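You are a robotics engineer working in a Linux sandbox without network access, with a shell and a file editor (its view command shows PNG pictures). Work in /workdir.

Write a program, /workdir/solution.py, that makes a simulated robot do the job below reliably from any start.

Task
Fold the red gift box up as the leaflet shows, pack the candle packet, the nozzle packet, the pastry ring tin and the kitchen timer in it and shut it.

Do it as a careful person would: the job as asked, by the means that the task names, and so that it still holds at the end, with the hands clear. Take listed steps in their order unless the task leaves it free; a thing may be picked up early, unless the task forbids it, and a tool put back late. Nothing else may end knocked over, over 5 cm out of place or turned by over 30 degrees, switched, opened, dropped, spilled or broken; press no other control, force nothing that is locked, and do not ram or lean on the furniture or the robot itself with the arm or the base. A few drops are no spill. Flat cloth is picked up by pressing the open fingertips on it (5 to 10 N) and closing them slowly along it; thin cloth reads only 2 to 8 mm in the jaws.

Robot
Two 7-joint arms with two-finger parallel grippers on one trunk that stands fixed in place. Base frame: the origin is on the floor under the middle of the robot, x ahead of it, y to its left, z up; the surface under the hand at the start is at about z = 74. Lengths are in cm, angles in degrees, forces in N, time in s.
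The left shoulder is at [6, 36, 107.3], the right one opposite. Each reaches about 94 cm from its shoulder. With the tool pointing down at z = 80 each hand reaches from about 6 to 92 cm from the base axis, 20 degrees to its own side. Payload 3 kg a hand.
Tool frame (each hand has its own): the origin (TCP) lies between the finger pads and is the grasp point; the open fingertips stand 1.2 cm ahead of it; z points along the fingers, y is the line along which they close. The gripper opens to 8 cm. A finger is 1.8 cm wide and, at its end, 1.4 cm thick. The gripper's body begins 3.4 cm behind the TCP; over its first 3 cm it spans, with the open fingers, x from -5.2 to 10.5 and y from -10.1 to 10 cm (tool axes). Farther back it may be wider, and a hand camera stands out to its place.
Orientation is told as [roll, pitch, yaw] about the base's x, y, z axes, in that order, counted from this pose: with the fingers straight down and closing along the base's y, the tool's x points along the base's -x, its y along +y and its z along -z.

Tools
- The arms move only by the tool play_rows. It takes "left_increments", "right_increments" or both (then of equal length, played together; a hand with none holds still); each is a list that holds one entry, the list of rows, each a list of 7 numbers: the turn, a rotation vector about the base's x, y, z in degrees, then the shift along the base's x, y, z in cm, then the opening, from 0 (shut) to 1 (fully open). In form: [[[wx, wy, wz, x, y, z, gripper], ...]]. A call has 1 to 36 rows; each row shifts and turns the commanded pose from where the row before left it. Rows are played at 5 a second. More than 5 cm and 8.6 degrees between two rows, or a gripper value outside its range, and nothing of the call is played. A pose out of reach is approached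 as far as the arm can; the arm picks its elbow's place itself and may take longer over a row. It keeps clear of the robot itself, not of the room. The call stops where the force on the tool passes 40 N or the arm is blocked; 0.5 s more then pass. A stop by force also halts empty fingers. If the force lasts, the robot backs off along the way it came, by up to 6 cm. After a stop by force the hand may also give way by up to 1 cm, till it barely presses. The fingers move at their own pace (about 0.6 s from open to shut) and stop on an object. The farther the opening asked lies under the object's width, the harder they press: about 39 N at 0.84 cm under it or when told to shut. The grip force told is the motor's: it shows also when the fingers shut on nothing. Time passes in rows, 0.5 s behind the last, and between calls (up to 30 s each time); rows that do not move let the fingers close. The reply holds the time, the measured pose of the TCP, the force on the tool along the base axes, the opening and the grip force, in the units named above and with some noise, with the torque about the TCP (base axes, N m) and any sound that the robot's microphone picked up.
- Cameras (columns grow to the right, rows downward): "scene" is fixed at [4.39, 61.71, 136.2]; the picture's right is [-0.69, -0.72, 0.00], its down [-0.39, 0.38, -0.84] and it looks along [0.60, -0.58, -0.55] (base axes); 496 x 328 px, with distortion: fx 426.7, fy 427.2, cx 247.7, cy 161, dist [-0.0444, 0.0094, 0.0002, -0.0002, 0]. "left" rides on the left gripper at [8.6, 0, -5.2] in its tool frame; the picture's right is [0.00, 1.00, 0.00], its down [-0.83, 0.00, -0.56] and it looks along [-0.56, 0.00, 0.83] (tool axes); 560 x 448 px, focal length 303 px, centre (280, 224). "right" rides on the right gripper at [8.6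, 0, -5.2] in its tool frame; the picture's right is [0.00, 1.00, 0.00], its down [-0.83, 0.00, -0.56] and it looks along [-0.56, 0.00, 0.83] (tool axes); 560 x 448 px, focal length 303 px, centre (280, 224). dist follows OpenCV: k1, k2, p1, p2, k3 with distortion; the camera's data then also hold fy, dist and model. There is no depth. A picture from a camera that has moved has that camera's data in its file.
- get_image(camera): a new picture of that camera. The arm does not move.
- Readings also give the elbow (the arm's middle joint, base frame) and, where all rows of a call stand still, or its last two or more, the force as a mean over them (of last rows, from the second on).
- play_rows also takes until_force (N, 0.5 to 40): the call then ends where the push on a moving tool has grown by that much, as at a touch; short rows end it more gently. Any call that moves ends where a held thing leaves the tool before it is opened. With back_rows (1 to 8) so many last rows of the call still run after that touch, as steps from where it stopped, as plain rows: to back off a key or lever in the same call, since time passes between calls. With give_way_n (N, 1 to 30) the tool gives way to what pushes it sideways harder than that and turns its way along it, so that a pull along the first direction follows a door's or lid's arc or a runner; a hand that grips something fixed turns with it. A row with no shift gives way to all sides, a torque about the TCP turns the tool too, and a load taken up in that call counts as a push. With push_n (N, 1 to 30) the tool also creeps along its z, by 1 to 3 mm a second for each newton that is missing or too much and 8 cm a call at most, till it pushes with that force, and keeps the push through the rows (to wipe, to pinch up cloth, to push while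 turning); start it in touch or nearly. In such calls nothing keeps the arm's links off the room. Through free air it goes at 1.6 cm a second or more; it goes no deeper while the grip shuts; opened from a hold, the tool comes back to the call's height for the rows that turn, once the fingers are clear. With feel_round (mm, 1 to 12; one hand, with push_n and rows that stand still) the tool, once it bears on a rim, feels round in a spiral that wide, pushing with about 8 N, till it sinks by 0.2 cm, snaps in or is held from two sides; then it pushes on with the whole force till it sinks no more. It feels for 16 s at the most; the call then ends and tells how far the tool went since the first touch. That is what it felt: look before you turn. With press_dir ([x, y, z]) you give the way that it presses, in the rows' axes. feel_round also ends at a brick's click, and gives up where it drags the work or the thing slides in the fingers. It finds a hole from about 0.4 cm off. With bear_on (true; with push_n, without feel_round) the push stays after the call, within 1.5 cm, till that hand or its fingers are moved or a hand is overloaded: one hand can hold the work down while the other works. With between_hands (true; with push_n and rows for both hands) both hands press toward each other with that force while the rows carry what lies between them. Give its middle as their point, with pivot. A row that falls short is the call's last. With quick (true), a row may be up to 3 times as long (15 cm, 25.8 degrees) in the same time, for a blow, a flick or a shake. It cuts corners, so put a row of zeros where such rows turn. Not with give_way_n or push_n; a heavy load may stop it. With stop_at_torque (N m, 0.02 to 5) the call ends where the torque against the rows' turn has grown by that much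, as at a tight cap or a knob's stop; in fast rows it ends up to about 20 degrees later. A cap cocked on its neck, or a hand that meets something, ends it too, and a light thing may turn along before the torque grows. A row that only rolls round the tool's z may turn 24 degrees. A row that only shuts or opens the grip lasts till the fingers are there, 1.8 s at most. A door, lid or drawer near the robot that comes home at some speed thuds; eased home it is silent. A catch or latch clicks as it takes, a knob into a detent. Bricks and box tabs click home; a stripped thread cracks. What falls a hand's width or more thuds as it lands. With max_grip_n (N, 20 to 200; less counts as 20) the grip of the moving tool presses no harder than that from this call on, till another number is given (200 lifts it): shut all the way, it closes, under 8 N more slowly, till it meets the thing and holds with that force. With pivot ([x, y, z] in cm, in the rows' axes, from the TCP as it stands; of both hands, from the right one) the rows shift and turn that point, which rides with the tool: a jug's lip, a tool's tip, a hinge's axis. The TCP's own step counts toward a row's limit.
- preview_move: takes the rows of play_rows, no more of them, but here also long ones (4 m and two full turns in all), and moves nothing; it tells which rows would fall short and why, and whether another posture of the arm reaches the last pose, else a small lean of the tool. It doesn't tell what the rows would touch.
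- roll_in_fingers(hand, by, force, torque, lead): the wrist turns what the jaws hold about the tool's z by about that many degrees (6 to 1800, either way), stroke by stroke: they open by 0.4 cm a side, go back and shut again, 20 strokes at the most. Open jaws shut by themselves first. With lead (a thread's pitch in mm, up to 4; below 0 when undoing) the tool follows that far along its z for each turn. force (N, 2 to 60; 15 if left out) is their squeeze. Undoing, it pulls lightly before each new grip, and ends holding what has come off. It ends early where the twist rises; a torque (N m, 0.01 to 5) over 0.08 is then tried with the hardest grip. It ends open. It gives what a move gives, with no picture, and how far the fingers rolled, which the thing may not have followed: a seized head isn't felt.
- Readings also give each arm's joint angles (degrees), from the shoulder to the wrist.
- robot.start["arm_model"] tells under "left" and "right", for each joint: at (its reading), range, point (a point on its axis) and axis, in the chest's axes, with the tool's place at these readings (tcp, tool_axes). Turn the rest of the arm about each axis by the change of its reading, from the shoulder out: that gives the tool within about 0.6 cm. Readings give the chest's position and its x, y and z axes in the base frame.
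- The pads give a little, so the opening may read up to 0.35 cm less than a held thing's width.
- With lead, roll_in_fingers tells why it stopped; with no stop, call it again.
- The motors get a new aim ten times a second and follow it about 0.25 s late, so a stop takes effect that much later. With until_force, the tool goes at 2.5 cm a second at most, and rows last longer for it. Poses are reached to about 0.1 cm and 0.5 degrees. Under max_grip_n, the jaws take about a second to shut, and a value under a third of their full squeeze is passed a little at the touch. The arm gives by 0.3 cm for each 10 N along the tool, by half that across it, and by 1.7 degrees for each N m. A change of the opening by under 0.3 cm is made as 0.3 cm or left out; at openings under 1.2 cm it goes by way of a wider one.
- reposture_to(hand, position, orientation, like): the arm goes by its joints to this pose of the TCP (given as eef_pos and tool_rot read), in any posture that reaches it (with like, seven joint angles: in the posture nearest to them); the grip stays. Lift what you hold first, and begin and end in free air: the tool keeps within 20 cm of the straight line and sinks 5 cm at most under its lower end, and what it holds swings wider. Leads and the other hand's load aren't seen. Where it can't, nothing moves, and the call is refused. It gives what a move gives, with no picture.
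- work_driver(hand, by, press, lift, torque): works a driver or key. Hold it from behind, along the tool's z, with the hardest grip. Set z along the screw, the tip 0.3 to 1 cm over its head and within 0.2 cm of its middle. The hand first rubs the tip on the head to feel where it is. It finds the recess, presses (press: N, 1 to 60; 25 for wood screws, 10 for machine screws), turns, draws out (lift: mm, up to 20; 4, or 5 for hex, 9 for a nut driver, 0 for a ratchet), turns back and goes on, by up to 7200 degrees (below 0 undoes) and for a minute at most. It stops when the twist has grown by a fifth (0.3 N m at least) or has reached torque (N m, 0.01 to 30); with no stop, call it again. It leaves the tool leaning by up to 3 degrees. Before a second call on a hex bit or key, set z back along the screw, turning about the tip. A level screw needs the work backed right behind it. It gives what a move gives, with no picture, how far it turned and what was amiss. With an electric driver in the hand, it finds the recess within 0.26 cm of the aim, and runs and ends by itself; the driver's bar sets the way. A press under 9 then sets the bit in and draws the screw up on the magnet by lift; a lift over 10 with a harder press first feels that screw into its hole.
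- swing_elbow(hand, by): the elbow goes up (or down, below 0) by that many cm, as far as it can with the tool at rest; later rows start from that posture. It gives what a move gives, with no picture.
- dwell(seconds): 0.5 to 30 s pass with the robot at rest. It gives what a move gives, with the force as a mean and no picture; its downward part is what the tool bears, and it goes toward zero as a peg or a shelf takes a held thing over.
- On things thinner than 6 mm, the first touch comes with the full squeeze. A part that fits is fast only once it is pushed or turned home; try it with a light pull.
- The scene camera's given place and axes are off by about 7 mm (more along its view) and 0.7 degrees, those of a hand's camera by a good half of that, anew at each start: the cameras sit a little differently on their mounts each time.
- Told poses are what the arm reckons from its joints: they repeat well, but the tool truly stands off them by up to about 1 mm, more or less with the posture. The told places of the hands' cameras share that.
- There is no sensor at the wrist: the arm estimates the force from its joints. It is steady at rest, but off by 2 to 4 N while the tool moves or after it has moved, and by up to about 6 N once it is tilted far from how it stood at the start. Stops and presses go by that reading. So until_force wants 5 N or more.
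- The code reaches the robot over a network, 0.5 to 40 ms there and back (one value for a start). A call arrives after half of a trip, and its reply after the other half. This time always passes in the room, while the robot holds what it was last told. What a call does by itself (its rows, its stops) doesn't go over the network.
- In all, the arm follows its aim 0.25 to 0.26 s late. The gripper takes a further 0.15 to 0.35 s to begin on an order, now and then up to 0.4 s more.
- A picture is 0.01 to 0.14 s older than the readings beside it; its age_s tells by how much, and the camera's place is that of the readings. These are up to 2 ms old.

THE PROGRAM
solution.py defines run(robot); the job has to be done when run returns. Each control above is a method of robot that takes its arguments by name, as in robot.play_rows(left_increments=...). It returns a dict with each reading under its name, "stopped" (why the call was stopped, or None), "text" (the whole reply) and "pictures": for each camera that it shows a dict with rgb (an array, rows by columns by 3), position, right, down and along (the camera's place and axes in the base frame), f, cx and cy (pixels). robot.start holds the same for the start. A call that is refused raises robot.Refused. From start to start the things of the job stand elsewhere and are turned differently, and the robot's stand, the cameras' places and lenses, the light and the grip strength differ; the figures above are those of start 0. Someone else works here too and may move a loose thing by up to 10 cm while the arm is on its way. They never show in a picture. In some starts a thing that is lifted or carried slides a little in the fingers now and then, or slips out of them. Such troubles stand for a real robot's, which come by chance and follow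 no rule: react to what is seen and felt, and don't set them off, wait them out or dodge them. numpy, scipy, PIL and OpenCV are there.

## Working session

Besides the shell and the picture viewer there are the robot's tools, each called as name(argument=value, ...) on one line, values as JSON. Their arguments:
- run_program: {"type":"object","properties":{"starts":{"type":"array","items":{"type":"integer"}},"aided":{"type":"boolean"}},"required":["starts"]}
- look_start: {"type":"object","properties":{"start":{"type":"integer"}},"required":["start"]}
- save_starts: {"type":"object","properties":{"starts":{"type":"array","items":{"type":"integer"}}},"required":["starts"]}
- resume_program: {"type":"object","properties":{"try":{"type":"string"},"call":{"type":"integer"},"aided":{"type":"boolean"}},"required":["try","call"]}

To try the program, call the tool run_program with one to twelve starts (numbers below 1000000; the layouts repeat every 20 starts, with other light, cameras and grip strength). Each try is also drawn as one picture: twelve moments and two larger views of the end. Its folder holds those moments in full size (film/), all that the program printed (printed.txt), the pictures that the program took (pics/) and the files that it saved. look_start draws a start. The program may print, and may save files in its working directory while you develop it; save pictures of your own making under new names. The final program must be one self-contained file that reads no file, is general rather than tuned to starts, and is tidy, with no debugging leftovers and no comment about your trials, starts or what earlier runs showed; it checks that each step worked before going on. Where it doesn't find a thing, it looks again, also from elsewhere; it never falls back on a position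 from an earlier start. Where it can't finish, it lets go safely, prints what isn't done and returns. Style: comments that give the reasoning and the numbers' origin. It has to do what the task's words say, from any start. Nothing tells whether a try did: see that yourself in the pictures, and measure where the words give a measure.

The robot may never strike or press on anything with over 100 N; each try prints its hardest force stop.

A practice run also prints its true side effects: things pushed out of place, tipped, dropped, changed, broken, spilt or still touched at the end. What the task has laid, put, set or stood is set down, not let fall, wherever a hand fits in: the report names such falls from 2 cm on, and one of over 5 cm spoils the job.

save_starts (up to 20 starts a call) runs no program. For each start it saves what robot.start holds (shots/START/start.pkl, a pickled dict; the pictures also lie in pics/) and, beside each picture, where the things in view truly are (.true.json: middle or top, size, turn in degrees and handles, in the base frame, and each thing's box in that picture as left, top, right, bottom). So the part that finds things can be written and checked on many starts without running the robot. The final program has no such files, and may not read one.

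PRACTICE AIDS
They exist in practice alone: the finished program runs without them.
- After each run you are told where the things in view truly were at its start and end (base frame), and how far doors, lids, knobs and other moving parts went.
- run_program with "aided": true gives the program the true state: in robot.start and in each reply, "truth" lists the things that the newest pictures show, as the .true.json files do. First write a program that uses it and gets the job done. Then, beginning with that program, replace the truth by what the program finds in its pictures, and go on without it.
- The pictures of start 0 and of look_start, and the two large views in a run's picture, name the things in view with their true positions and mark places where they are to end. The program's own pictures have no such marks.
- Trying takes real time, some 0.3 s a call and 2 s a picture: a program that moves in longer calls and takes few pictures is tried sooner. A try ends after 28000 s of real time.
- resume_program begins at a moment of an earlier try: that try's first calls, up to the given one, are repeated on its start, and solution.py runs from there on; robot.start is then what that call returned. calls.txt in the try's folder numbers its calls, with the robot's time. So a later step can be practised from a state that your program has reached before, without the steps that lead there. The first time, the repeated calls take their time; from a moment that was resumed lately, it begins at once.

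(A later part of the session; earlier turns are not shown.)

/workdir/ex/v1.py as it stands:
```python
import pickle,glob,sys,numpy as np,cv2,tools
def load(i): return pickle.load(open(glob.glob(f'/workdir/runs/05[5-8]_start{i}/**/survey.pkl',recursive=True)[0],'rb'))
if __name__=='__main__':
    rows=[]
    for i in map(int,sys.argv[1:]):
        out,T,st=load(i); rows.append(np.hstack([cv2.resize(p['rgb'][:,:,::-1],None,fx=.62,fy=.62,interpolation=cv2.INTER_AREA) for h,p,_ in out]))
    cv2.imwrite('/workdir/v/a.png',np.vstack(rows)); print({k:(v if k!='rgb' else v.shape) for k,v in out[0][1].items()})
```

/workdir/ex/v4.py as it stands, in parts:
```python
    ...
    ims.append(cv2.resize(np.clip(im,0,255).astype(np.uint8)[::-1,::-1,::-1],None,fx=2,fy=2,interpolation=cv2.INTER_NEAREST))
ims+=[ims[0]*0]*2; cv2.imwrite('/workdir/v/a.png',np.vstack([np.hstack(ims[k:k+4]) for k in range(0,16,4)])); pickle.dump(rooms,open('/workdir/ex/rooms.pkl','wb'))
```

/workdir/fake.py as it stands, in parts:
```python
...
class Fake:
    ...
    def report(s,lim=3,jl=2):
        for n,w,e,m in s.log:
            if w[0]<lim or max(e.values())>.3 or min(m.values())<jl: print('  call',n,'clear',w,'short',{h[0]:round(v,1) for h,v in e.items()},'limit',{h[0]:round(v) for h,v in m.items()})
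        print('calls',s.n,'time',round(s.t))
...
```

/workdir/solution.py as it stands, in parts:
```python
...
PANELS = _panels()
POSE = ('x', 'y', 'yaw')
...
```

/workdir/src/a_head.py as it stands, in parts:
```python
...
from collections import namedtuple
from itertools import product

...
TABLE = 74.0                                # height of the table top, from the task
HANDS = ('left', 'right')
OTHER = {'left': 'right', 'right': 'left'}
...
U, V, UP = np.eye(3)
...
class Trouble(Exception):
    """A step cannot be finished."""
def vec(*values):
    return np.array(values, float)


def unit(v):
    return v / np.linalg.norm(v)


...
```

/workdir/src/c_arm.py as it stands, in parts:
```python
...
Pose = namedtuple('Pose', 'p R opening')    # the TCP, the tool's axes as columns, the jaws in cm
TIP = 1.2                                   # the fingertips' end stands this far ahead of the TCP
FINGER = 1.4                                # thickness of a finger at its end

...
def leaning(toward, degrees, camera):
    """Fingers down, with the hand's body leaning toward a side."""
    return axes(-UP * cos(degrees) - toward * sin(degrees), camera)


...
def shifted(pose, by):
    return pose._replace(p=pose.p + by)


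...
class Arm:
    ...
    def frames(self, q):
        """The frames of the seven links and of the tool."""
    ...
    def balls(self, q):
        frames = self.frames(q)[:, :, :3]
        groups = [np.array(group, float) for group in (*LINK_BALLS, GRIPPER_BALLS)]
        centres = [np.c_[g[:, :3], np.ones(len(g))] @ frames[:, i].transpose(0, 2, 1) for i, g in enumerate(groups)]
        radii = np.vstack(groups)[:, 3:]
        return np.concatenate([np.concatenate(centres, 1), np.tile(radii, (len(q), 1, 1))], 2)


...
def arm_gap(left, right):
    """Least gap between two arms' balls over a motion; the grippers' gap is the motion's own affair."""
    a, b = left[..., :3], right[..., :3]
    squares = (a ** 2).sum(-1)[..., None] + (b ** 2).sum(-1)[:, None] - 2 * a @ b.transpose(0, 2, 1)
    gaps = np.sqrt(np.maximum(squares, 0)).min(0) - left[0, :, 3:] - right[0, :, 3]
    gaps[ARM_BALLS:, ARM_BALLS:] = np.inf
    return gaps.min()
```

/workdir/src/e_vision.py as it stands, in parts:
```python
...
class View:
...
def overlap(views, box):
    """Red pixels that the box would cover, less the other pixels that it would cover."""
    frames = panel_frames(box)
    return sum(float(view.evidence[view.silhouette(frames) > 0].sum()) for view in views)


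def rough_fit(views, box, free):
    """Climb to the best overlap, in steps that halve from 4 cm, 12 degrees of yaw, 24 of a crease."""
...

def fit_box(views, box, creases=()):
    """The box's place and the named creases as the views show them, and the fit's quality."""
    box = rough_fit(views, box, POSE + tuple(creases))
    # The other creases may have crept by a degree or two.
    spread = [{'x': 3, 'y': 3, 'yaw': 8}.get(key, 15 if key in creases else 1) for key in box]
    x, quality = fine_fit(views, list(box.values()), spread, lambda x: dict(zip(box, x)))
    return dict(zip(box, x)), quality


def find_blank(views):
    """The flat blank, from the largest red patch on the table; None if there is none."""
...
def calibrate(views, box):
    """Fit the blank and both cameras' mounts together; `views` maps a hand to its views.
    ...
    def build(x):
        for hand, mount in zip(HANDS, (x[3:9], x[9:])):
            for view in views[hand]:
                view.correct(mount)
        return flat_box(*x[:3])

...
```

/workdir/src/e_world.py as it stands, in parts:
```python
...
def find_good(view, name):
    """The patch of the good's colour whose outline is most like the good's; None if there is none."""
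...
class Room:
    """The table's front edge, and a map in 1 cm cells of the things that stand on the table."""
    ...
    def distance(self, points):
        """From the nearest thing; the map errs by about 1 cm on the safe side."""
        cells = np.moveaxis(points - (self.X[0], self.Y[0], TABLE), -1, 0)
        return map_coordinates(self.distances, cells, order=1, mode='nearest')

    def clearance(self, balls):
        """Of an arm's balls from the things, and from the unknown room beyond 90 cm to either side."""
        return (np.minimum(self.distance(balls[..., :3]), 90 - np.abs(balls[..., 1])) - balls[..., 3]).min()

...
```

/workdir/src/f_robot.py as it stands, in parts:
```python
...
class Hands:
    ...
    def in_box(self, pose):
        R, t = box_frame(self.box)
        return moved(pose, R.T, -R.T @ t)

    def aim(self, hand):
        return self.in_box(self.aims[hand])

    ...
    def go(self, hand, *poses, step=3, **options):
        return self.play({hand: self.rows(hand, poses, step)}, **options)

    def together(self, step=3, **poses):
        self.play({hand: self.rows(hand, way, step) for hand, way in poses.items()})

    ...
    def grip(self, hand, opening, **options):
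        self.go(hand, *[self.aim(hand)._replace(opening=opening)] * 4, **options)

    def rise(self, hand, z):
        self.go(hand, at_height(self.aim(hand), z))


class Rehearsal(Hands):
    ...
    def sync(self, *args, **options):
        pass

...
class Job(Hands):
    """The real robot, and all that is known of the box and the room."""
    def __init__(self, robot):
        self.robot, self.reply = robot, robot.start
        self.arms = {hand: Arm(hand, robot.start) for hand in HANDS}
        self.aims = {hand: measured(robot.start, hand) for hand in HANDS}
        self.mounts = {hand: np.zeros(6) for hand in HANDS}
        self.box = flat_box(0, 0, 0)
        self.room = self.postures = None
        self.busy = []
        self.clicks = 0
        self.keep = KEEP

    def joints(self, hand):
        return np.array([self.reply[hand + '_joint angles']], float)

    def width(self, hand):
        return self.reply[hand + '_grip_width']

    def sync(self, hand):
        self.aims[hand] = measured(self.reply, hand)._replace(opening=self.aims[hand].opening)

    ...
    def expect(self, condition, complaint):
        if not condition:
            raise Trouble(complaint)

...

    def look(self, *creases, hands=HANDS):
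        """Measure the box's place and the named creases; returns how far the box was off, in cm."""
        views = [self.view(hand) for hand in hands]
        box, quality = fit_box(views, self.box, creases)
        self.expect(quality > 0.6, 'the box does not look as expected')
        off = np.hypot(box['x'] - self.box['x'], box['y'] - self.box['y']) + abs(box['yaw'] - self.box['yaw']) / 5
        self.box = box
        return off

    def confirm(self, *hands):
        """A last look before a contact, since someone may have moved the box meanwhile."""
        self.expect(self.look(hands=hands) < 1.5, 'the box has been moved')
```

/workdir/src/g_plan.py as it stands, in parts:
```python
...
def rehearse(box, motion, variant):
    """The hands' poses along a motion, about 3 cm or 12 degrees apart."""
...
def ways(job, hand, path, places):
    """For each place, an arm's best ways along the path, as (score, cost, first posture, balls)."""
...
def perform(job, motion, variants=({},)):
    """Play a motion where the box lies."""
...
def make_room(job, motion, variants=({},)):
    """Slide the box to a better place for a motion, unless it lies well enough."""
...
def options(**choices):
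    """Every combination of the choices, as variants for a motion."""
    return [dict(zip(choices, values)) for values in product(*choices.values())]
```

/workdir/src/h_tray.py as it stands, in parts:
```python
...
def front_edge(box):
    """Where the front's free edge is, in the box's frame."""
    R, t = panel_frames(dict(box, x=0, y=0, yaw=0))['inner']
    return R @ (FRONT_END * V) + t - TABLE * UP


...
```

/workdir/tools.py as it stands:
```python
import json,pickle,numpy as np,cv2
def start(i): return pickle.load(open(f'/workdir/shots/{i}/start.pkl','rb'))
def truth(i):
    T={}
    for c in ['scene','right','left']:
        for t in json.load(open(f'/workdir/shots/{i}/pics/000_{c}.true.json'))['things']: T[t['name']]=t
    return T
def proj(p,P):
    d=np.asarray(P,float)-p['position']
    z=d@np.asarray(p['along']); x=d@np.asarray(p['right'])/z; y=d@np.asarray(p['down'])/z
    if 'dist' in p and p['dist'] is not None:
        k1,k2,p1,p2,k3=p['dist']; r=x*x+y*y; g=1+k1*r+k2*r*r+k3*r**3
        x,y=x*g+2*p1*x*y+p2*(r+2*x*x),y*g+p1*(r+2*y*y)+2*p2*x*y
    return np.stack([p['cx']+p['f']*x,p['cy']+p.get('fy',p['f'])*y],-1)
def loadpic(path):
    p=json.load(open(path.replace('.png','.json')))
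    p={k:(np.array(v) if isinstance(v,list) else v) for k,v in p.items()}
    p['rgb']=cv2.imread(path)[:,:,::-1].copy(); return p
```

View /workdir/start0/pics/000_scene.png

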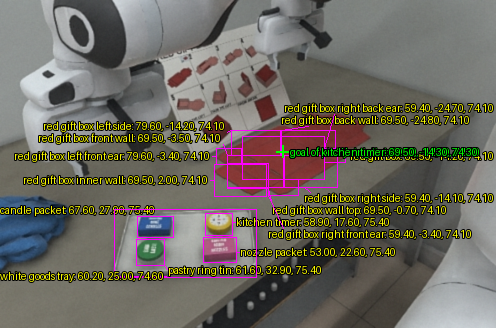

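```bash
cd /workdir && python - <<'E'
import re
def sub(f,a,b,n=1):
    s=open(f).read(); assert s.count(a)>=1,(f,a); s=s.replace(a,b) if n==0 else s.replace(a,b,n); open(f,'w').write(s)
sub('src/e_vision.py','''def fit_box(views, box, creases=()):
    """The box's place and the named creases as the views show them, and the fit's quality."""
    box = rough_fit(views, box, POSE + tuple(creases))
    # The other creases may have crept by a degree or two.
    spread = [{'x': 3, 'y': 3, 'yaw': 8}.get(key, 15 if key in creases else 1) for key in box]
''','''def fit_box(views, box, expected):
    """The box as the views show it, and the fit's quality.

    `expected` names the creases that have been worked on, with the angles that they should have.
    """
    free = POSE + tuple(expected)
    worked, failed = (rough_fit(views, start, free) for start in ({**box, **expected}, box))
    box = failed if overlap(views, failed) > overlap(views, worked) + 100 else worked
    # The other creases may have crept by a degree or two.
    spread = [{'x': 3, 'y': 3, 'yaw': 8}.get(key, 15 if key in expected else 1) for key in box]
''')
sub('src/f_robot.py','''    def look(self, *creases, hands=HANDS):
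        """Measure the box's place and the named creases; returns how far the box was off, in cm."""
        views = [self.view(hand) for hand in hands]
        box, quality = fit_box(views, self.box, creases)
''','''    def look(self, expected, hands=HANDS):
        """Measure the box's place and the expected creases; returns how far the box was off, in cm."""
        views = [self.view(hand) for hand in hands]
        box, quality = fit_box(views, self.box, expected)
''')
sub('src/f_robot.py','self.look(hands=hands)','self.look({}, hands)')
E
cat > src/k_steps.py <<'E'


# ---------------------------------------------------------------------------------------------
# The leaflet's steps, each checked in pictures before the next begins
# ---------------------------------------------------------------------------------------------
def overview(job, shift=0):
    """Both cameras look at the table from 50 cm above its front edge."""
    R = leaning(U, 12, -U)
    poses = {hand: Pose(vec(36, y + shift, TABLE + 50) - R @ CAMERA, R, 8) for hand, y in zip(HANDS, (12, -28))}
    job.together(step=4, **{hand: [job.in_box(pose)] for hand, pose in poses.items()})
    return {hand: job.view(hand) for hand in HANDS}


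def survey(job):
    """Find the blank, the goods and the free part of the table, and calibrate the cameras."""
    for shift in (0, 15, -15):
        far = overview(job, shift)
        views = list(far.values())
        box = find_blank(views)
        job.goods = {name: seen for name in GOODS for seen in [find_good(far['left'], name)] if seen}
        if box is None or len(job.goods) < 2:
            continue
        places = [seen.p for seen in job.goods.values()]
        job.box, job.room = box, Room(views, box, places)
        perform(job, watch)
        job.box, job.mounts, quality = calibrate({hand: [far[hand], job.view(hand)] for hand in HANDS}, box)
        if quality > 0.7:
            job.room = Room(views, job.box, places)
            return
        job.mounts = {hand: np.zeros(6) for hand in HANDS}
    raise Trouble('the blank and the goods are not to be found')


def inspect(job, expected=None):
    """Measure the box from both ends; if it is not as it should be, from high up first."""
    expected = expected or {}
    perform(job, watch)
    try:
        job.look(expected)
    except Trouble:
        everything = {**{name: job.box[name] for name in PANELS if name != 'base'}, **expected}
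        job.box = fit_box(list(overview(job).values()), job.box, everything)[0]
        perform(job, watch)
        job.look({name: job.box[name] for name in everything})


def back_off(job):
    """Let go of whatever the hands hold and lift them clear."""
    for hand in HANDS:
        job.sync(hand)
        pose = job.aim(hand)
        if pose.p[2] < HIGH - 1:
            with suppress(Trouble):
                job.grip(hand, max(pose.opening, min(8, job.width(hand) + 1.5)))
                job.go(hand, shifted(job.aim(hand), 2 * UP - 2 * pose.R[:, 2]), step=4)
            with suppress(Trouble):
                job.rise(hand, HIGH)


def attempt(job, motion, variants, expected, may_slide=True):
    """Play a motion and measure what has come of it; returns whether it ran to its end."""
    try:
        if may_slide:
            make_room(job, motion, variants)
        perform(job, motion, variants)
    except Trouble as trouble:
        print(f'{motion.__name__} broken off: {trouble}')
        back_off(job)
        inspect(job, {name: job.box[name] for name in expected})
        return False
    inspect(job, expected)
    return True


def tries(job, goal, reached, count=5):
    """Count attempts till the goal is reached; give up after `count` of them."""
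    for number in range(count):
        if reached():
            return
        yield number
    job.expect(reached(), f'could not {goal}')


def peak_for(job, angle):
    """How far to bend a crease for it to rest at this angle; the fingers reach 166 degrees."""
    return min(angle / job.keep + SPRING, 166)


def fold_sides(job):
    """The near side comes first: once it stands, it is the handle by which the box is slid."""
    for side in SIDE:
        name, may_slide = side + ' side', side == 'far'
        either = dict(side=[side], lean=(22, 14), worker=HANDS)
        for number in tries(job, f'lift the {name}', lambda: job.box[name] > 15):
            attempt(job, lift_side, options(bite=[0.7 + 0.15 * number], **either), {name: 30}, may_slide)
        # A side that leans in would stop the inner wall, one that leans out is pulled upright by it.
        # The first bend stays well short, and shows how much this card keeps.
        for number in tries(job, f'stand the {name}', lambda: job.box[name] > 83):
            target = 75 if side == 'near' and job.box[name] < 55 else 87
            peak = peak_for(job, target)
            if attempt(job, stand_side, options(peak=[peak], **either), {name: target}, may_slide):
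                job.keep = np.clip(job.box[name] / (peak - SPRING), 0.45, 0.8)


def fold_all_ears(job):
    """The walls press the ears the last few degrees, so they may stay a little short."""
    for worker, end, tilts in (('right', 'back', (0, 10)), ('left', 'front', (0, 10))):
        def short():
            return [side for side in ('far', 'near') if job.box[f'{side} {end} ear'] < 45]

        for _ in tries(job, f'fold in the {end} ears', lambda: not short()):
            peaks = {side: peak_for(job, 82) for side in short()}
            attempt(job, fold_ears, options(worker=[worker], peaks=[peaks], lean=(22, 14), tilt=tilts),
                    {f'{side} {end} ear': 82 for side in peaks})


def fold_front(job):
    for number in tries(job, 'lift the front', lambda: front_edge(job.box)[2] > 2.5):
        attempt(job, lift_front, options(bite=[0.55 + 0.15 * number], lean=(20,), camera=(-1, 1)),
                {'front': 16, 'top': 19, 'inner': 4})
    shut = {'front': 89.5, 'top': 84, 'inner': 95, 'near side': 89, 'far side': 89,
            'near front ear': 90, 'far front ear': 90}
    for _ in tries(job, 'lock the front wall', lambda: job.box['front'] > 85 and job.box['inner'] > 80):
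        attempt(job, close_front, options(lean=(20,), camera=(-1, 1)), shut)


def fold_back(job):
    for _ in tries(job, 'fold the back wall', lambda: job.box['back'] > 20):
        attempt(job, roll_tray, options(lean=(20, 35), camera=(-1, 1), hand=HANDS[::-1]), {'back': 34, 'lid': 0})


def fold_lid(job):
    for name, leans in (('near wing', (64, 50)), ('far wing', (64, 50)), ('flap', (0, 25))):
        for _ in tries(job, f'turn in the {name}', lambda: job.box[name] > 35):
            attempt(job, twist_tab, options(name=[name], lean=leans, holder_camera=(-1, 1), camera=(1, -1)),
                    {name: 55, 'back': job.box['back'], 'lid': job.box['lid']})

    def short():
        return [side for side in ('far', 'near') if job.box[side + ' wing'] < 84]

    # Wings that lean out would land on the sides instead of going in between them.
    for number in tries(job, 'stand the wings', lambda: not short()):
        peaks = {side: peak_for(job, 91 + 4 * number) for side in short()}
        attempt(job, stand_wings, options(peaks=[peaks], tilt=(13, 20)),
                {'back': 15, 'lid': 0, **{side + ' wing': 91 for side in peaks}})


def shut_box(job):
    for _ in tries(job, 'shut the lid', lambda: job.box['back'] + job.box['lid'] > 176):
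        attempt(job, shut_lid, [{}], {'back': 89, 'lid': 92, 'flap': 88})


STEPS = (('find the things', survey), ('fold up the sides', fold_sides), ('fold in the ears', fold_all_ears),
         ('fold and lock the front wall', fold_front), ('fold up the back wall', fold_back),
         ('fold the wings and the flap', fold_lid), ('pack the goods', pack_goods), ('shut the box', shut_box))


def run(robot):
    job = Job(robot)
    for number, (_, step) in enumerate(STEPS):
        try:
            step(job)
        except Trouble as trouble:
            back_off(job)
            print(f'Stopped: {trouble}.  Not done:', ', '.join(name for name, _ in STEPS[number:]))
            return
    print('The box is folded, packed and shut.')
E
cat > src/j_pack.py <<'E'


def pack_goods(job):
    make_room(job, shut_lid)
E
python - <<'E'
def sub(f,a,b,n=1):
    s=open(f).read(); assert s.count(a)>=1,(f,a); s=s.replace(a,b,n); open(f,'w').write(s)
sub('/workdir/src/a_head.py','from itertools','from contextlib import suppress\nfrom itertools')
sub('/workdir/src/c_arm.py',"FINGER = 1.4 ","CAMERA = vec(8.6, 0, -5.2)                  # the hand camera's place, in the tool's frame\nFINGER = 1.4 ")
sub('/workdir/src/f_robot.py',"        self.busy = []\n","        self.busy, self.goods = [], {}\n")
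E
cat > build.sh <<'E'
# build.sh [extra files]: concatenates the parts into solution.py
cat src/[a-k]_*.py "$@" > solution.py
E
cat > dry.py <<'E'
"""dry run of the planner and all motions on the kinematic stand-in"""
import sys,glob,pickle,time,fake
exec(''.join(open(f).read() for f in sorted(glob.glob('/workdir/src/[a-k]_*.py'))))
np.set_printoptions(precision=1,suppress=True,linewidth=200)
rooms=pickle.load(open('/workdir/ex/rooms.pkl','rb'))
class Dry(Job):
    def look(s,expected,hands=HANDS): s.box.update(expected); return 0
    def view(s,hand): return None
    def touch(s,hand,pose,force): s.go(hand,pose); return .6 if abs(pose.p[2]-.9)<.05 and pose.opening==0 else 0
    def pinch(s,*a): pass
    def bear_on(s,*a): pass
    def reposture(s,hand,pose,posture):
        arm=s.arms[hand]; q=np.linspace(s.joints(hand)[0],posture,15); B=arm.balls(q); p=arm.frames(q)[:,7,:3,3]
        d=unit(p[-1]-p[0]+1e-6); k=np.clip((p-p[0])@d,0,np.linalg.norm(p[-1]-p[0])); dev=np.linalg.norm(p-p[0]-k[:,None]*d,axis=1).max(); sink=min(p[0,2],p[-1,2])-p[:,2].min()
        gap=arm_gap(B,s.arms[OTHER[hand]].balls(np.tile(s.joints(OTHER[hand]),(15,1)))); c=s.room.clearance(B); low=(B[...,2]-B[...,3]).min()-TABLE
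        if dev>15 or sink>4 or gap<2 or c<2 or low<14: print('      repost %s dq %.0f dev %.0f sink %.0f gap %.1f room %.1f low %.0f'%(hand,np.abs(q[-1]-q[0]).max(),dev,sink,gap,c,low))
        Job.reposture(s,hand,pose,posture)
_best=best_plan
def best_plan(job,motion,variants,places):
    t=time.time(); p=_best(job,motion,variants,places)
    if (motion is not watch or p.score<3) and (len(places)>1 or sys._getframe(1).f_code.co_name=='perform' or p.score<3):
        print('  %-12s n=%d score %.1f'%(motion.__name__,len(places),p.score),p.place and vec(*[p.place[k] for k in POSE]),p.variant and {k:(round(float(v)) if isinstance(v,float) else v) for k,v in p.variant.items() if k not in('place','peaks','bite','peak')},'%.1fs'%(time.time()-t))
    return p
def survey(job):
    d,b,G=rooms[I]; overview(job); job.room=Room.__new__(Room); job.room.__dict__.update(d); job.box=dict(b); perform(job,watch)
    print('== layout',I,vec(*[b[k] for k in POSE]),'edge',job.room.edge)
STEPS=(('s',survey),)+STEPS[1:]
RealJob=Job
for I in map(int,sys.argv[1:]):
    f=fake.Fake(I); job=Dry(f); t=time.time()
    try:
        for n,st in STEPS: st(job)
    except Trouble as e: print('FAILED',e)
    f.report(1.5,2); print('cpu %.0f'%(time.time()-t))
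E
timeout 550 python dry.py 9 2>&1 | tail -70
```

```text
      repost right dq 114 dev 2 sink 0 gap 20.1 room 31.6 low 9
      repost left dq 83 dev 2 sink 0 gap 26.1 room 24.2 low 9
== layout 9 [ 51.3 -20.3  -4.9] edge 40.0
  lift_side    n=1 score 4.0 [ 51.3 -20.3  -4.9] {'side': 'near', 'lean': 22, 'worker': 'left'} 0.1s
      repost right dq 57 dev 7 sink 0 gap 26.0 room 19.2 low 9
      repost left dq 20 dev 0 sink 0 gap 8.1 room 24.2 low 9
      repost right dq 25 dev 1 sink 0 gap 15.4 room 18.2 low 9
  stand_side   n=1 score 4.0 [ 51.3 -20.3  -4.9] {'side': 'near', 'lean': 22, 'worker': 'left'} 0.0s
      repost left dq 31 dev 1 sink 0 gap 8.6 room 24.2 low 9
      repost right dq 12 dev 0 sink 0 gap 28.1 room 17.1 low 9
  stand_side   n=1 score 4.0 [ 51.3 -20.3  -4.9] {'side': 'near', 'lean': 22, 'worker': 'left'} 0.0s
      repost left dq 31 dev 1 sink 0 gap 8.9 room 24.2 low 9
      repost right dq 11 dev 0 sink 0 gap 28.1 room 16.3 low 9
  lift_side    n=1 score 4.0 [ 51.3 -20.3  -4.9] {'side': 'far', 'lean': 22, 'worker': 'left'} 0.0s
      repost left dq 44 dev 1 sink 0 gap 7.0 room 20.3 low 9
      repost right dq 29 dev 1 sink 0 gap 15.7 room 15.6 low 9
  stand_side   n=1 score 3.4 [ 51.3 -20.3  -4.9] {'side': 'far', 'lean': 14, 'worker': 'right'} 0.2s
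      repost right dq 58 dev 3 sink 0 gap 7.5 room 17.1 low 9
      repost left dq 7 dev 0 sink 0 gap 32.8 room 24.2 low 9
  fold_ears    n=1 score 3.4 [ 51.3 -20.3  -4.9] {'worker': 'right', 'lean': 14, 'tilt': 0} 0.2s
      repost right dq 27 dev 1 sink 0 gap 19.9 room 19.2 low 9
      repost left dq 7 dev 0 sink 0 gap 32.2 room 24.2 low 9
  fold_ears    n=1 score 4.0 [ 51.3 -20.3  -4.9] {'worker': 'left', 'lean': 22, 'tilt': 0} 0.1s
      repost left dq 14 dev 0 sink 0 gap 21.8 room 24.2 low 9
      repost right dq 9 dev 0 sink 0 gap 28.1 room 18.0 low 9
  lift_front   n=1 score 4.0 [ 51.3 -20.3  -4.9] {'lean': 20, 'camera': -1} 0.1s
      repost left dq 96 dev 0 sink 0 gap 31.1 room 24.2 low 9
      repost left dq 98 dev 0 sink 0 gap 11.0 room 24.2 low 9
      repost right dq 26 dev 1 sink 0 gap 15.3 room 18.2 low 9
  close_front  n=1 score 4.0 [ 51.3 -20.3  -4.9] {'lean': 20, 'camera': -1} 0.1s
      repost left dq 69 dev 0 sink 0 gap 32.3 room 23.5 low 9
      repost left dq 106 dev 0 sink 0 gap 15.8 room 24.2 low 9
      repost right dq 10 dev 0 sink 0 gap 24.7 room 18.4 low 9
  roll_tray    n=1 score 4.0 [ 51.3 -20.3  -4.9] {'lean': 20, 'camera': -1, 'hand': 'right'} 0.3s
      repost left dq 113 dev 11 sink 0 gap 30.6 room 24.2 low 9
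      repost right dq 80 dev 8 sink 0 gap 22.1 room 19.0 low 9
      repost right dq 105 dev 4 sink 0 gap 22.1 room 27.5 low 9
      repost left dq 64 dev 9 sink 0 gap 22.1 room 24.2 low 9
  twist_tab    n=1 score 3.4 [ 51.3 -20.3  -4.9] {'name': 'near wing', 'lean': 64, 'holder_camera': -1, 'camera': 1} 0.3s
      repost left dq 102 dev 0 sink 0 gap 14.4 room 24.2 low 9
      repost right dq 136 dev 5 sink 0 gap 7.7 room 22.4 low 9
      repost left dq 99 dev 1 sink 0 gap 5.0 room 24.2 low 9
      repost right dq 132 dev 1 sink 0 gap 6.0 room 29.0 low 9
  twist_tab    n=1 score 4.0 [ 51.3 -20.3  -4.9] {'name': 'far wing', 'lean': 64, 'holder_camera': -1, 'camera': -1} 0.3s
      repost right dq 122 dev 14 sink 0 gap 6.0 room 18.4 low 9
      repost left dq 102 dev 0 sink 0 gap 23.5 room 24.2 low 9
      repost left dq 98 dev 0 sink 0 gap 24.1 room 24.2 low 9
      repost right dq 45 dev 3 sink 2 gap 28.3 room 17.9 low 9
  twist_tab    n=1 score 4.0 [ 51.3 -20.3  -4.9] {'name': 'flap', 'lean': 0, 'holder_camera': -1, 'camera': -1} 0.1s
      repost right dq 50 dev 1 sink 0 gap 28.4 room 12.7 low 9
      repost left dq 98 dev 0 sink 0 gap 27.4 room 24.2 low 9
      repost left dq 98 dev 0 sink 0 gap 13.6 room 24.2 low 9
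      repost right dq 84 dev 0 sink 0 gap 22.3 room 23.3 low 9
  stand_wings  n=1 score 4.0 [ 51.3 -20.3  -4.9] {'tilt': 13} 0.1s
      repost left dq 35 dev 2 sink 0 gap 9.7 room 24.2 low 9
      repost left dq 39 dev 3 sink 0 gap 8.5 room 24.2 low 9
  shut_lid     n=1 score 4.0 [ 51.3 -20.3  -4.9] {} 0.1s
      repost left dq 34 dev 1 sink 0 gap 27.2 room 22.2 low 9
      repost right dq 77 dev 1 sink 0 gap 32.8 room 16.2 low 9
      repost right dq 104 dev 1 sink 0 gap 18.1 room 20.7 low 9
      repost left dq 33 dev 0 sink 0 gap 26.5 room 22.3 low 9
calls 290 time 611
cpu 7
```

```bash
cd /workdir && sed -i 's/low=(B\[...,2\]-B\[...,3\]).min()-TABLE/low=(B[:,8:,2]-B[:,8:,3]).min()-TABLE/' dry.py && sed -i "s/if (motion is not watch or p.score<3) and (len(places)>1 or sys._getframe(1).f_code.co_name=='perform' or p.score<3):/if len(places)>1 or p.score<3 or motion is slide_box:/" dry.py && (timeout 280 python dry.py 0 1 2 3 4 5 6 > /tmp/d1.txt 2>&1 & timeout 280 python dry.py 7 8 11 13 17 18 > /tmp/d2.txt 2>&1; wait); cat /tmp/d1.txt /tmp/d2.txt | cut -c1-170
```

```text
== layout 0 [ 69.3 -14.2  -0.2] edge 45.0
  lift_side    n=1 score 0.0 None None 0.2s
  lift_side    n=131 score 4.0 [ 60. -14.  15.] {'side': 'far', 'lean': 22, 'worker': 'left'} 1.7s
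  slide_box    n=1 score 4.0 [ 69.3 -14.2  -0.2] {'lean': 0, 'camera': 1, 'hand': 'right'} 0.0s
      repost left dq 86 dev 16 sink 0 gap 19.7 room 25.8 low 26
      repost right dq 55 dev 4 sink 4 gap 26.0 room 21.1 low 22
  twist_tab    n=1 score 0.0 None None 0.4s
  twist_tab    n=206 score 4.0 [ 60. -14. -15.] {'name': 'far wing', 'lean': 64, 'holder_camera': -1, 'camera': -1} 43.0s
  slide_box    n=1 score 4.0 [ 60. -14.  15.] {'lean': 0, 'camera': 1, 'hand': 'right'} 0.1s
      repost left dq 147 dev 33 sink 0 gap 27.3 room 26.1 low 25
calls 318 time 670
cpu 53
== layout 1 [ 47.2 -21.    0.3] edge 30.0
  lift_side    n=1 score 0.0 None None 0.2s
  lift_side    n=73 score 4.0 [ 45. -18.  15.] {'side': 'far', 'lean': 22, 'worker': 'left'} 1.0s
  slide_box    n=1 score 4.0 [ 47.2 -21.    0.3] {'lean': 0, 'camera': 1, 'hand': 'right'} 0.0s
      repost left dq 98 dev 13 sink 9 gap 29.9 room 15.0 low 17
      repost left dq 132 dev 8 sink 5 gap 25.0 room 21.4 low 19
calls 306 time 645
cpu 8
== layout 2 [ 60.6 -11.3 -15. ] edge 40.0
  lift_side    n=1 score 0.0 None None 0.2s
  lift_side    n=65 score 4.0 [ 55. -10.   0.] {'side': 'far', 'lean': 22, 'worker': 'left'} 0.9s
  slide_box    n=1 score 4.0 [ 60.6 -11.3 -15. ] {'lean': 0, 'camera': 1, 'hand': 'right'} 0.0s
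  lift_front   n=1 score 2.8 [ 55. -10.   0.] {'lean': 20, 'camera': -1} 0.1s
  lift_front   n=92 score 4.0 [ 52. -10.   0.] {'lean': 20, 'camera': -1} 1.3s
  slide_box    n=1 score 4.0 [ 55. -10.   0.] {'lean': 0, 'camera': 1, 'hand': 'right'} 0.0s
  twist_tab    n=1 score 1.9 [ 52. -10.   0.] {'name': 'near wing', 'lean': 64, 'holder_camera': -1, 'camera': 1} 0.3s
  twist_tab    n=109 score 4.0 [ 52. -10.  15.] {'name': 'near wing', 'lean': 64, 'holder_camera': -1, 'camera': 1} 1.2s
  slide_box    n=1 score 4.0 [ 52. -10.   0.] {'lean': 0, 'camera': 1, 'hand': 'right'} 0.0s
  twist_tab    n=1 score 0.0 None None 0.3s
  twist_tab    n=107 score 4.0 [ 52. -10.   0.] {'name': 'far wing', 'lean': 64, 'holder_camera': -1, 'camera': -1} 8.6s
  slide_box    n=1 score 4.0 [ 52. -10.  15.] {'lean': 0, 'camera': 1, 'hand': 'right'} 0.0s
calls 341 time 706
cpu 19
== layout 3 [ 58.8 -26.4 -28. ] edge 40.0
  stand_side   n=1 score 2.2 [ 58.8 -26.4 -28. ] {'side': 'near', 'lean': 14, 'worker': 'right'} 0.2s
      repost left dq 75 dev 9 sink 6 gap 27.7 room 19.7 low 19
  stand_side   n=1 score 2.8 [ 58.8 -26.4 -28. ] {'side': 'near', 'lean': 14, 'worker': 'right'} 0.2s
  lift_side    n=1 score 0.0 None None 0.2s
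  lift_side    n=66 score 4.0 [ 55. -30. -15.] {'side': 'far', 'lean': 22, 'worker': 'right'} 3.4s
  slide_box    n=1 score 4.0 [ 58.8 -26.4 -28. ] {'lean': 0, 'camera': 1, 'hand': 'right'} 0.0s
      repost left dq 107 dev 45 sink 0 gap 28.5 room 25.4 low 26
  fold_ears    n=1 score 0.0 None None 0.2s
  fold_ears    n=78 score 4.0 [ 52. -30.   0.] {'worker': 'left', 'lean': 22, 'tilt': 0} 1.0s
  slide_box    n=1 score 4.0 [ 55. -30. -15.] {'lean': 0, 'camera': 1, 'hand': 'right'} 0.0s
      repost left dq 70 dev 15 sink 5 gap 27.6 room 18.5 low 20
      repost right dq 70 dev 19 sink 0 gap 19.1 room 2.4 low 20
  stand_wings  n=1 score 0.0 None None 0.1s
  stand_wings  n=167 score 4.0 [ 49. -18.   0.] {'tilt': 13} 2.0s
  slide_box    n=1 score 4.0 [ 52. -30.   0.] {'lean': 0, 'camera': 1, 'hand': 'right'} 0.0s
      repost left dq 60 dev 8 sink 6 gap 23.5 room 16.3 low 18
calls 331 time 693
cpu 14
== layout 4 [ 47.5 -12.8 -12.1] edge 35.0
  lift_front   n=1 score 2.1 [ 47.5 -12.8 -12.1] {'lean': 20, 'camera': -1} 0.1s
  lift_front   n=166 score 4.0 [ 50. -14. -15.] {'lean': 20, 'camera': -1} 2.4s
  slide_box    n=1 score 4.0 [ 47.5 -12.8 -12.1] {'lean': 0, 'camera': 1, 'hand': 'right'} 0.0s
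  twist_tab    n=1 score 0.0 None None 0.3s
  twist_tab    n=226 score 4.0 [ 50. -14.  15.] {'name': 'near wing', 'lean': 64, 'holder_camera': -1, 'camera': 1} 32.3s
  slide_box    n=1 score 4.0 [ 50. -14. -15.] {'lean': 0, 'camera': 1, 'hand': 'right'} 0.0s
      repost right dq 104 dev 4 sink 2 gap 0.7 room 13.5 low 20
      repost right dq 74 dev 18 sink 0 gap 26.9 room 13.6 low 20
  call 235 clear (0.7, 5, 3) short {'r': np.float64(0.0)} limit {'l': 51, 'r': 32}
calls 317 time 663
cpu 42
== layout 5 [ 52.9 -16.   15.1] edge 40.0
      repost right dq 86 dev 15 sink 0 gap 26.0 room 22.2 low 26
      repost left dq 120 dev 21 sink 20 gap 27.6 room 13.1 low 5
      repost left dq 97 dev 14 sink 9 gap 31.7 room 14.7 low 17
  twist_tab    n=1 score 0.0 None None 0.3s
  twist_tab    n=144 score 4.0 [ 49. -14.   0.] {'name': 'far wing', 'lean': 64, 'holder_camera': -1, 'camera': -1} 11.5s
  slide_box    n=1 score 4.0 [ 52.9 -16.   15.1] {'lean': 0, 'camera': 1, 'hand': 'right'} 0.0s
      repost left dq 119 dev 28 sink 26 gap 28.8 room 3.8 low -1
calls 303 time 635
cpu 18
== layout 6 [ 57.9 -25.5 -24.2] edge 45.0
      repost left dq 56 dev 5 sink 5 gap 30.7 room 23.1 low 21
  lift_side    n=58 score 4.0 [ 60. -22. -15.] {'side': 'far', 'lean': 22, 'worker': 'right'} 1.5s
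  slide_box    n=1 score 4.0 [ 57.9 -25.5 -24.2] {'lean': 0, 'camera': 1, 'hand': 'right'} 0.0s
      repost left dq 105 dev 42 sink 0 gap 27.3 room 25.1 low 26
  fold_ears    n=1 score 0.0 None None 0.2s
  fold_ears    n=71 score 4.0 [ 60. -22.   0.] {'worker': 'left', 'lean': 22, 'tilt': 0} 0.9s
  slide_box    n=1 score 4.0 [ 60. -22. -15.] {'lean': 0, 'camera': 1, 'hand': 'right'} 0.0s
      repost left dq 73 dev 14 sink 6 gap 27.4 room 17.8 low 20
      repost right dq 100 dev 18 sink 0 gap 9.7 room 17.1 low 25
  twist_tab    n=1 score 0.0 None None 0.3s
  twist_tab    n=125 score 4.0 [ 60. -22. -15.] {'name': 'far wing', 'lean': 64, 'holder_camera': -1, 'camera': -1} 9.4s
  slide_box    n=1 score 4.0 [ 60. -22.   0.] {'lean': 0, 'camera': 1, 'hand': 'right'} 0.0s
  stand_wings  n=1 score 0.0 None None 0.1s
  stand_wings  n=139 score 4.0 [ 60. -14. -15.] {'tilt': 13} 1.8s
  slide_box    n=1 score 4.0 [ 60. -22. -15.] {'lean': 0, 'camera': 1, 'hand': 'right'} 0.0s
      repost left dq 79 dev 15 sink 7 gap 22.7 room 16.5 low 18
  shut_lid     n=1 score 2.9 [ 60. -14. -15.] {} 0.1s
  shut_lid     n=145 score 4.0 [ 63. -22. -15.] {} 2.2s
  slide_box    n=1 score 4.0 [ 60. -14. -15.] {'lean': 0, 'camera': 1, 'hand': 'right'} 0.0s
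calls 354 time 733
cpu 25
== layout 7 [ 51.1 -19.2 -29. ] edge 35.0
  lift_side    n=1 score 0.0 None None 0.2s
lift_side broken off: the arms cannot reach for lift_side
  lift_side    n=1 score 0.0 None None 0.2s
lift_side broken off: the arms cannot reach for lift_side
  lift_side    n=1 score 0.0 None None 0.2s
lift_side broken off: the arms cannot reach for lift_side
  lift_side    n=1 score 0.0 None None 0.2s
lift_side broken off: the arms cannot reach for lift_side
  lift_side    n=1 score 0.0 None None 0.2s
lift_side broken off: the arms cannot reach for lift_side
FAILED could not lift the near side
calls 9 time 12
cpu 1
== layout 8 [ 50.4 -20.3  28.4] edge 30.0
      repost right dq 87 dev 11 sink 10 gap 22.4 room 11.9 low 16
      repost left dq 59 dev 6 sink 5 gap 24.4 room 21.5 low 20
  twist_tab    n=1 score 0.0 None None 0.3s
  twist_tab    n=214 score 4.0 [ 48. -18.   0.] {'name': 'far wing', 'lean': 64, 'holder_camera': -1, 'camera': -1} 48.5s
  slide_box    n=1 score 4.0 [ 50.4 -20.3  28.4] {'lean': 0, 'camera': 1, 'hand': 'left'} 0.0s
      repost left dq 123 dev 20 sink 0 gap 9.5 room 21.6 low 25
      repost left dq 76 dev 17 sink 17 gap 25.3 room 7.1 low 8
calls 304 time 641
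cpu 55
== layout 11 [ 55.  -35.5  10.5] edge 35.0
      repost right dq 90 dev 12 sink 11 gap 19.2 room 16.9 low 15
  lift_side    n=1 score 0.0 None None 0.2s
  lift_side    n=31 score 4.0 [ 50. -34.  30.] {'side': 'far', 'lean': 22, 'worker': 'left'} 0.4s
  slide_box    n=1 score 4.0 [ 55.  -35.5  10.5] {'lean': 0, 'camera': 1, 'hand': 'right'} 0.2s
      repost left dq 111 dev 17 sink 0 gap 24.5 room 23.1 low 26
      repost left dq 85 dev 26 sink 0 gap 14.5 room 26.0 low 26
      repost right dq 72 dev 2 sink 1 gap 14.0 room 0.9 low 20
  twist_tab    n=1 score 0.0 None None 0.3s
  twist_tab    n=101 score 4.0 [ 44. -26.   0.] {'name': 'far wing', 'lean': 64, 'holder_camera': -1, 'camera': -1} 7.4s
  slide_box    n=1 score 3.6 [ 50. -34.  30.] {'lean': 0, 'camera': 1, 'hand': 'right'} 0.2s
      repost right dq 53 dev 9 sink 8 gap 33.6 room 15.1 low 17
      repost right dq 123 dev 14 sink 11 gap 18.0 room 16.6 low 11
      repost left dq 158 dev 19 sink 0 gap 21.6 room 23.7 low 25
      repost left dq 87 dev 18 sink 18 gap 19.5 room 6.2 low 7
calls 317 time 666
cpu 16
== layout 13 [ 58.  -27.4  31.3] edge 45.0
      repost right dq 74 dev 9 sink 8 gap 18.4 room 13.1 low 18
  roll_tray    n=1 score 0.0 None None 0.3s
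  roll_tray    n=90 score 4.0 [ 57. -26.  15.] {'lean': 20, 'camera': -1, 'hand': 'right'} 7.8s
  slide_box    n=1 score 4.0 [ 58.  -27.4  31.3] {'lean': 0, 'camera': 1, 'hand': 'right'} 0.2s
  twist_tab    n=1 score 0.0 None None 0.3s
  twist_tab    n=91 score 4.0 [ 54. -22.   0.] {'name': 'far wing', 'lean': 64, 'holder_camera': -1, 'camera': -1} 6.1s
  slide_box    n=1 score 4.0 [ 57. -26.  15.] {'lean': 0, 'camera': 1, 'hand': 'right'} 0.0s
      repost right dq 79 dev 11 sink 9 gap 18.6 room 9.4 low 14
  stand_wings  n=1 score 0.0 None None 0.1s
  stand_wings  n=100 score 4.0 [ 54. -18.   0.] {'tilt': 13} 1.1s
  slide_box    n=1 score 4.0 [ 54. -22.   0.] {'lean': 0, 'camera': 1, 'hand': 'right'} 0.0s
calls 327 time 680
cpu 22
== layout 17 [ 52.1 -30.1 -14.4] edge 40.0
  lift_side    n=1 score 2.3 [ 52.1 -30.1 -14.4] {'side': 'near', 'lean': 22, 'worker': 'left'} 0.2s
      repost left dq 60 dev 6 sink 6 gap 26.3 room 20.5 low 20
  lift_side    n=15 score 4.0 [ 49. -30.   0.] {'side': 'far', 'lean': 22, 'worker': 'right'} 0.9s
  slide_box    n=1 score 4.0 [ 52.1 -30.1 -14.4] {'lean': 0, 'camera': 1, 'hand': 'left'} 0.1s
      repost right dq 80 dev 13 sink 12 gap 23.2 room 20.5 low 14
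      repost right dq 91 dev 6 sink 5 gap 33.0 room 12.9 low 19
  stand_wings  n=1 score 0.0 None None 0.1s
  stand_wings  n=58 score 4.0 [ 52. -22.   0.] {'tilt': 13} 1.2s
  slide_box    n=1 score 4.0 [ 49. -30.   0.] {'lean': 0, 'camera': 1, 'hand': 'right'} 0.0s
      repost left dq 50 dev 7 sink 6 gap 5.6 room 19.4 low 18
calls 319 time 671
cpu 10
== layout 18 [ 43.3 -17.1  -0.2] edge 30.0
  fold_ears    n=1 score 0.0 None None 0.3s
  fold_ears    n=131 score 4.0 [ 51. -30.   0.] {'worker': 'right', 'lean': 22, 'tilt': 0} 2.7s
  slide_box    n=1 score 4.0 [ 43.3 -17.1  -0.2] {'lean': 0, 'camera': 1, 'hand': 'right'} 0.0s
      repost left dq 121 dev 19 sink 14 gap 34.1 room 9.6 low 12
  stand_wings  n=1 score 0.0 None None 0.1s
  stand_wings  n=202 score 4.0 [ 45. -26.   0.] {'tilt': 13} 7.9s
  slide_box    n=1 score 4.0 [ 51. -30.   0.] {'lean': 0, 'camera': 1, 'hand': 'left'} 0.1s
      repost right dq 109 dev 11 sink 10 gap 22.7 room 12.9 low 14
calls 316 time 661
cpu 21
```

```bash
cd /workdir && cat > diag.py <<'E'
"""why does a motion not fit?  diag(layout, motion, variant[, place])"""
import sys,glob,pickle,time,fake
exec(''.join(open(f).read() for f in sorted(glob.glob('/workdir/src/[a-k]_*.py'))))
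np.set_printoptions(precision=1,suppress=True,linewidth=200)
rooms=pickle.load(open('/workdir/ex/rooms.pkl','rb'))
def job_for(i):
    job=Job(fake.Fake(i)); d,b,G=rooms[i]; job.room=Room.__new__(Room); job.room.__dict__.update(d); job.box=dict(b); return job
def diag(job,motion,variant):
    path=rehearse(job.box,motion,variant); W={h:ways(job,h,path,[job.box])[0] for h in HANDS}
    print(variant,{h:[round(float(w[0]),1) for w in W[h]] for h in HANDS},'gap',max([arm_gap(a[3],b[3]) for a in W['left'] for b in W['right']],default=None))
    for h in HANDS:
        if W[h] and W[h][0][0]<3:
            B=W[h][0][3]; d=job.room.distance(B[...,:3])-B[...,3]; t,k=np.unravel_index(d.argmin(),d.shape); print('   ',h,'room',d.min().round(1),'t',t,len(path),'ball',k,B[t,k])
E
python - <<'E'
exec(open('/workdir/diag.py').read())
job=job_for(7)
for w in HANDS:
    for l in (22,14): diag(job,lift_side,dict(side='near',worker=w,lean=l,bite=.7))
for w in HANDS:
    for l in (22,14): diag(job,stand_side,dict(side='near',worker=w,lean=l,peak=150))
E
```

```text
{'side': 'near', 'worker': 'left', 'lean': 22, 'bite': 0.7} {'left': [4.0, 4.0, 4.0, 4.0, 4.0, 4.0], 'right': [4.0, 4.0, 2.5]} gap -3.0393192595424523
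{'side': 'near', 'worker': 'left', 'lean': 14, 'bite': 0.7} {'left': [4.0, 4.0, 4.0, 4.0, 4.0, 4.0], 'right': [4.0, 4.0, 4.0]} gap -5.744563329299657
{'side': 'near', 'worker': 'right', 'lean': 22, 'bite': 0.7} {'left': [4.0, 4.0, 4.0, 4.0, 4.0, 4.0], 'right': []} gap None
{'side': 'near', 'worker': 'right', 'lean': 14, 'bite': 0.7} {'left': [4.0, 4.0, 4.0, 4.0, 4.0, 4.0], 'right': []} gap None
{'side': 'near', 'worker': 'left', 'lean': 22, 'peak': 150} {'left': [4.0, 4.0, 4.0, 4.0, 4.0, 4.0], 'right': [4.0, 3.9, 3.0]} gap -2.9433648865816506
{'side': 'near', 'worker': 'left', 'lean': 14, 'peak': 150} {'left': [4.0, 4.0, 4.0, 4.0, 4.0, 4.0], 'right': [4.0, 4.0, 2.5]} gap -5.720384054930646
{'side': 'near', 'worker': 'right', 'lean': 22, 'peak': 150} {'left': [3.9, 3.9, 3.9, 3.9, 3.9, 3.9], 'right': []} gap None
{'side': 'near', 'worker': 'right', 'lean': 14, 'peak': 150} {'left': [3.9, 3.9, 3.9, 3.9, 3.9, 3.9], 'right': []} gap None
```

```bash
cd /workdir && python ex/v4.py 2>&1 | cut -c1-100
```

```text
0 [-0.16  0.02 -0.17] q1.00 edge 45.0 lee 1.9 True  | [-0.04 -0.11] 0 m0.09 | [-0.05 -0.13] -1 m0.23
1 [-0.06  0.08 -0.72] q1.00 edge 30.0 lee 2.3 True  | [0.11 0.14] 0 m0.08 | [0.08 0.06] 1 m0.15 | [0
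2 [-0.01 -0.1  -0.02] q1.00 edge 40.0 lee 2.7 True  | [-0.04 -0.22] 0 m0.11 | [ 0.02 -0.12] -1 m0.22
3 [-0.09  0.03  0.  ] q1.00 edge 40.0 lee 2.3 True  | [0.03 0.02] 0 m0.11 | [ 0.06 -0.  ] -1 m0.25 |
4 [ 0.02 -0.07 -0.05] q1.00 edge 35.0 lee 1.5 True  | [-0.03 -0.09] 0 m0.12 | [ 0.05 -0.09] 1 m0.12 
5 [-0.08  0.04  0.05] q1.00 edge 40.0 lee 3.7 True  | [ 0.04 -0.05] 0 m0.08 | [0.14 0.02] -2 m0.20 |
6 [ 0.03 -0.12 -0.18] q1.00 edge 45.0 lee 6.2 False  | [-0.03 -0.23] 0 m0.11 | [ 0.07 -0.16] 0 m0.18
7 [-0.15 -0.04  0.05] q0.99 edge 35.0 lee 1.2 True  | [-0.04 -0.11] 0 m0.12 | [ 0.03 -0.13] 1 m0.22 
8 [-0.04  0.11  0.38] q1.00 edge 30.0 lee 1.2 True  | [-0.07  0.08] 0 m0.06 | [0.   0.04] -0 m0.18 |
9 [0.04 0.02 0.09] q1.00 edge 40.0 lee 8.3 True  | [0.1  0.03] 0 m0.05 | [ 0.01 -0.03] -1 m0.14 | [0
11 [-0.1   0.05 -0.48] q0.99 edge 35.0 lee 3.5 True  | [-0.14 -0.11] 0 m0.08 | [-0.07 -0.13] -0 m0.2
13 [ 0.09 -0.06  0.27] q1.00 edge 45.0 lee 1.9 True  | [-0.04  0.02] 0 m0.12 | [-0.03 -0.  ] 1 m0.20
17 [ 0.07  0.06 -0.43] q1.00 edge 40.0 lee 4.9 False  | [-0.01  0.14] 0 m0.13 | [0.1  0.08] 0 m0.23 
18 [ 0.11 -0.1  -0.17] q1.00 edge 30.0 lee 1.4 True  | [ 0.04 -0.06] 0 m0.12 | [ 0.08 -0.08] 1 m0.32
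```

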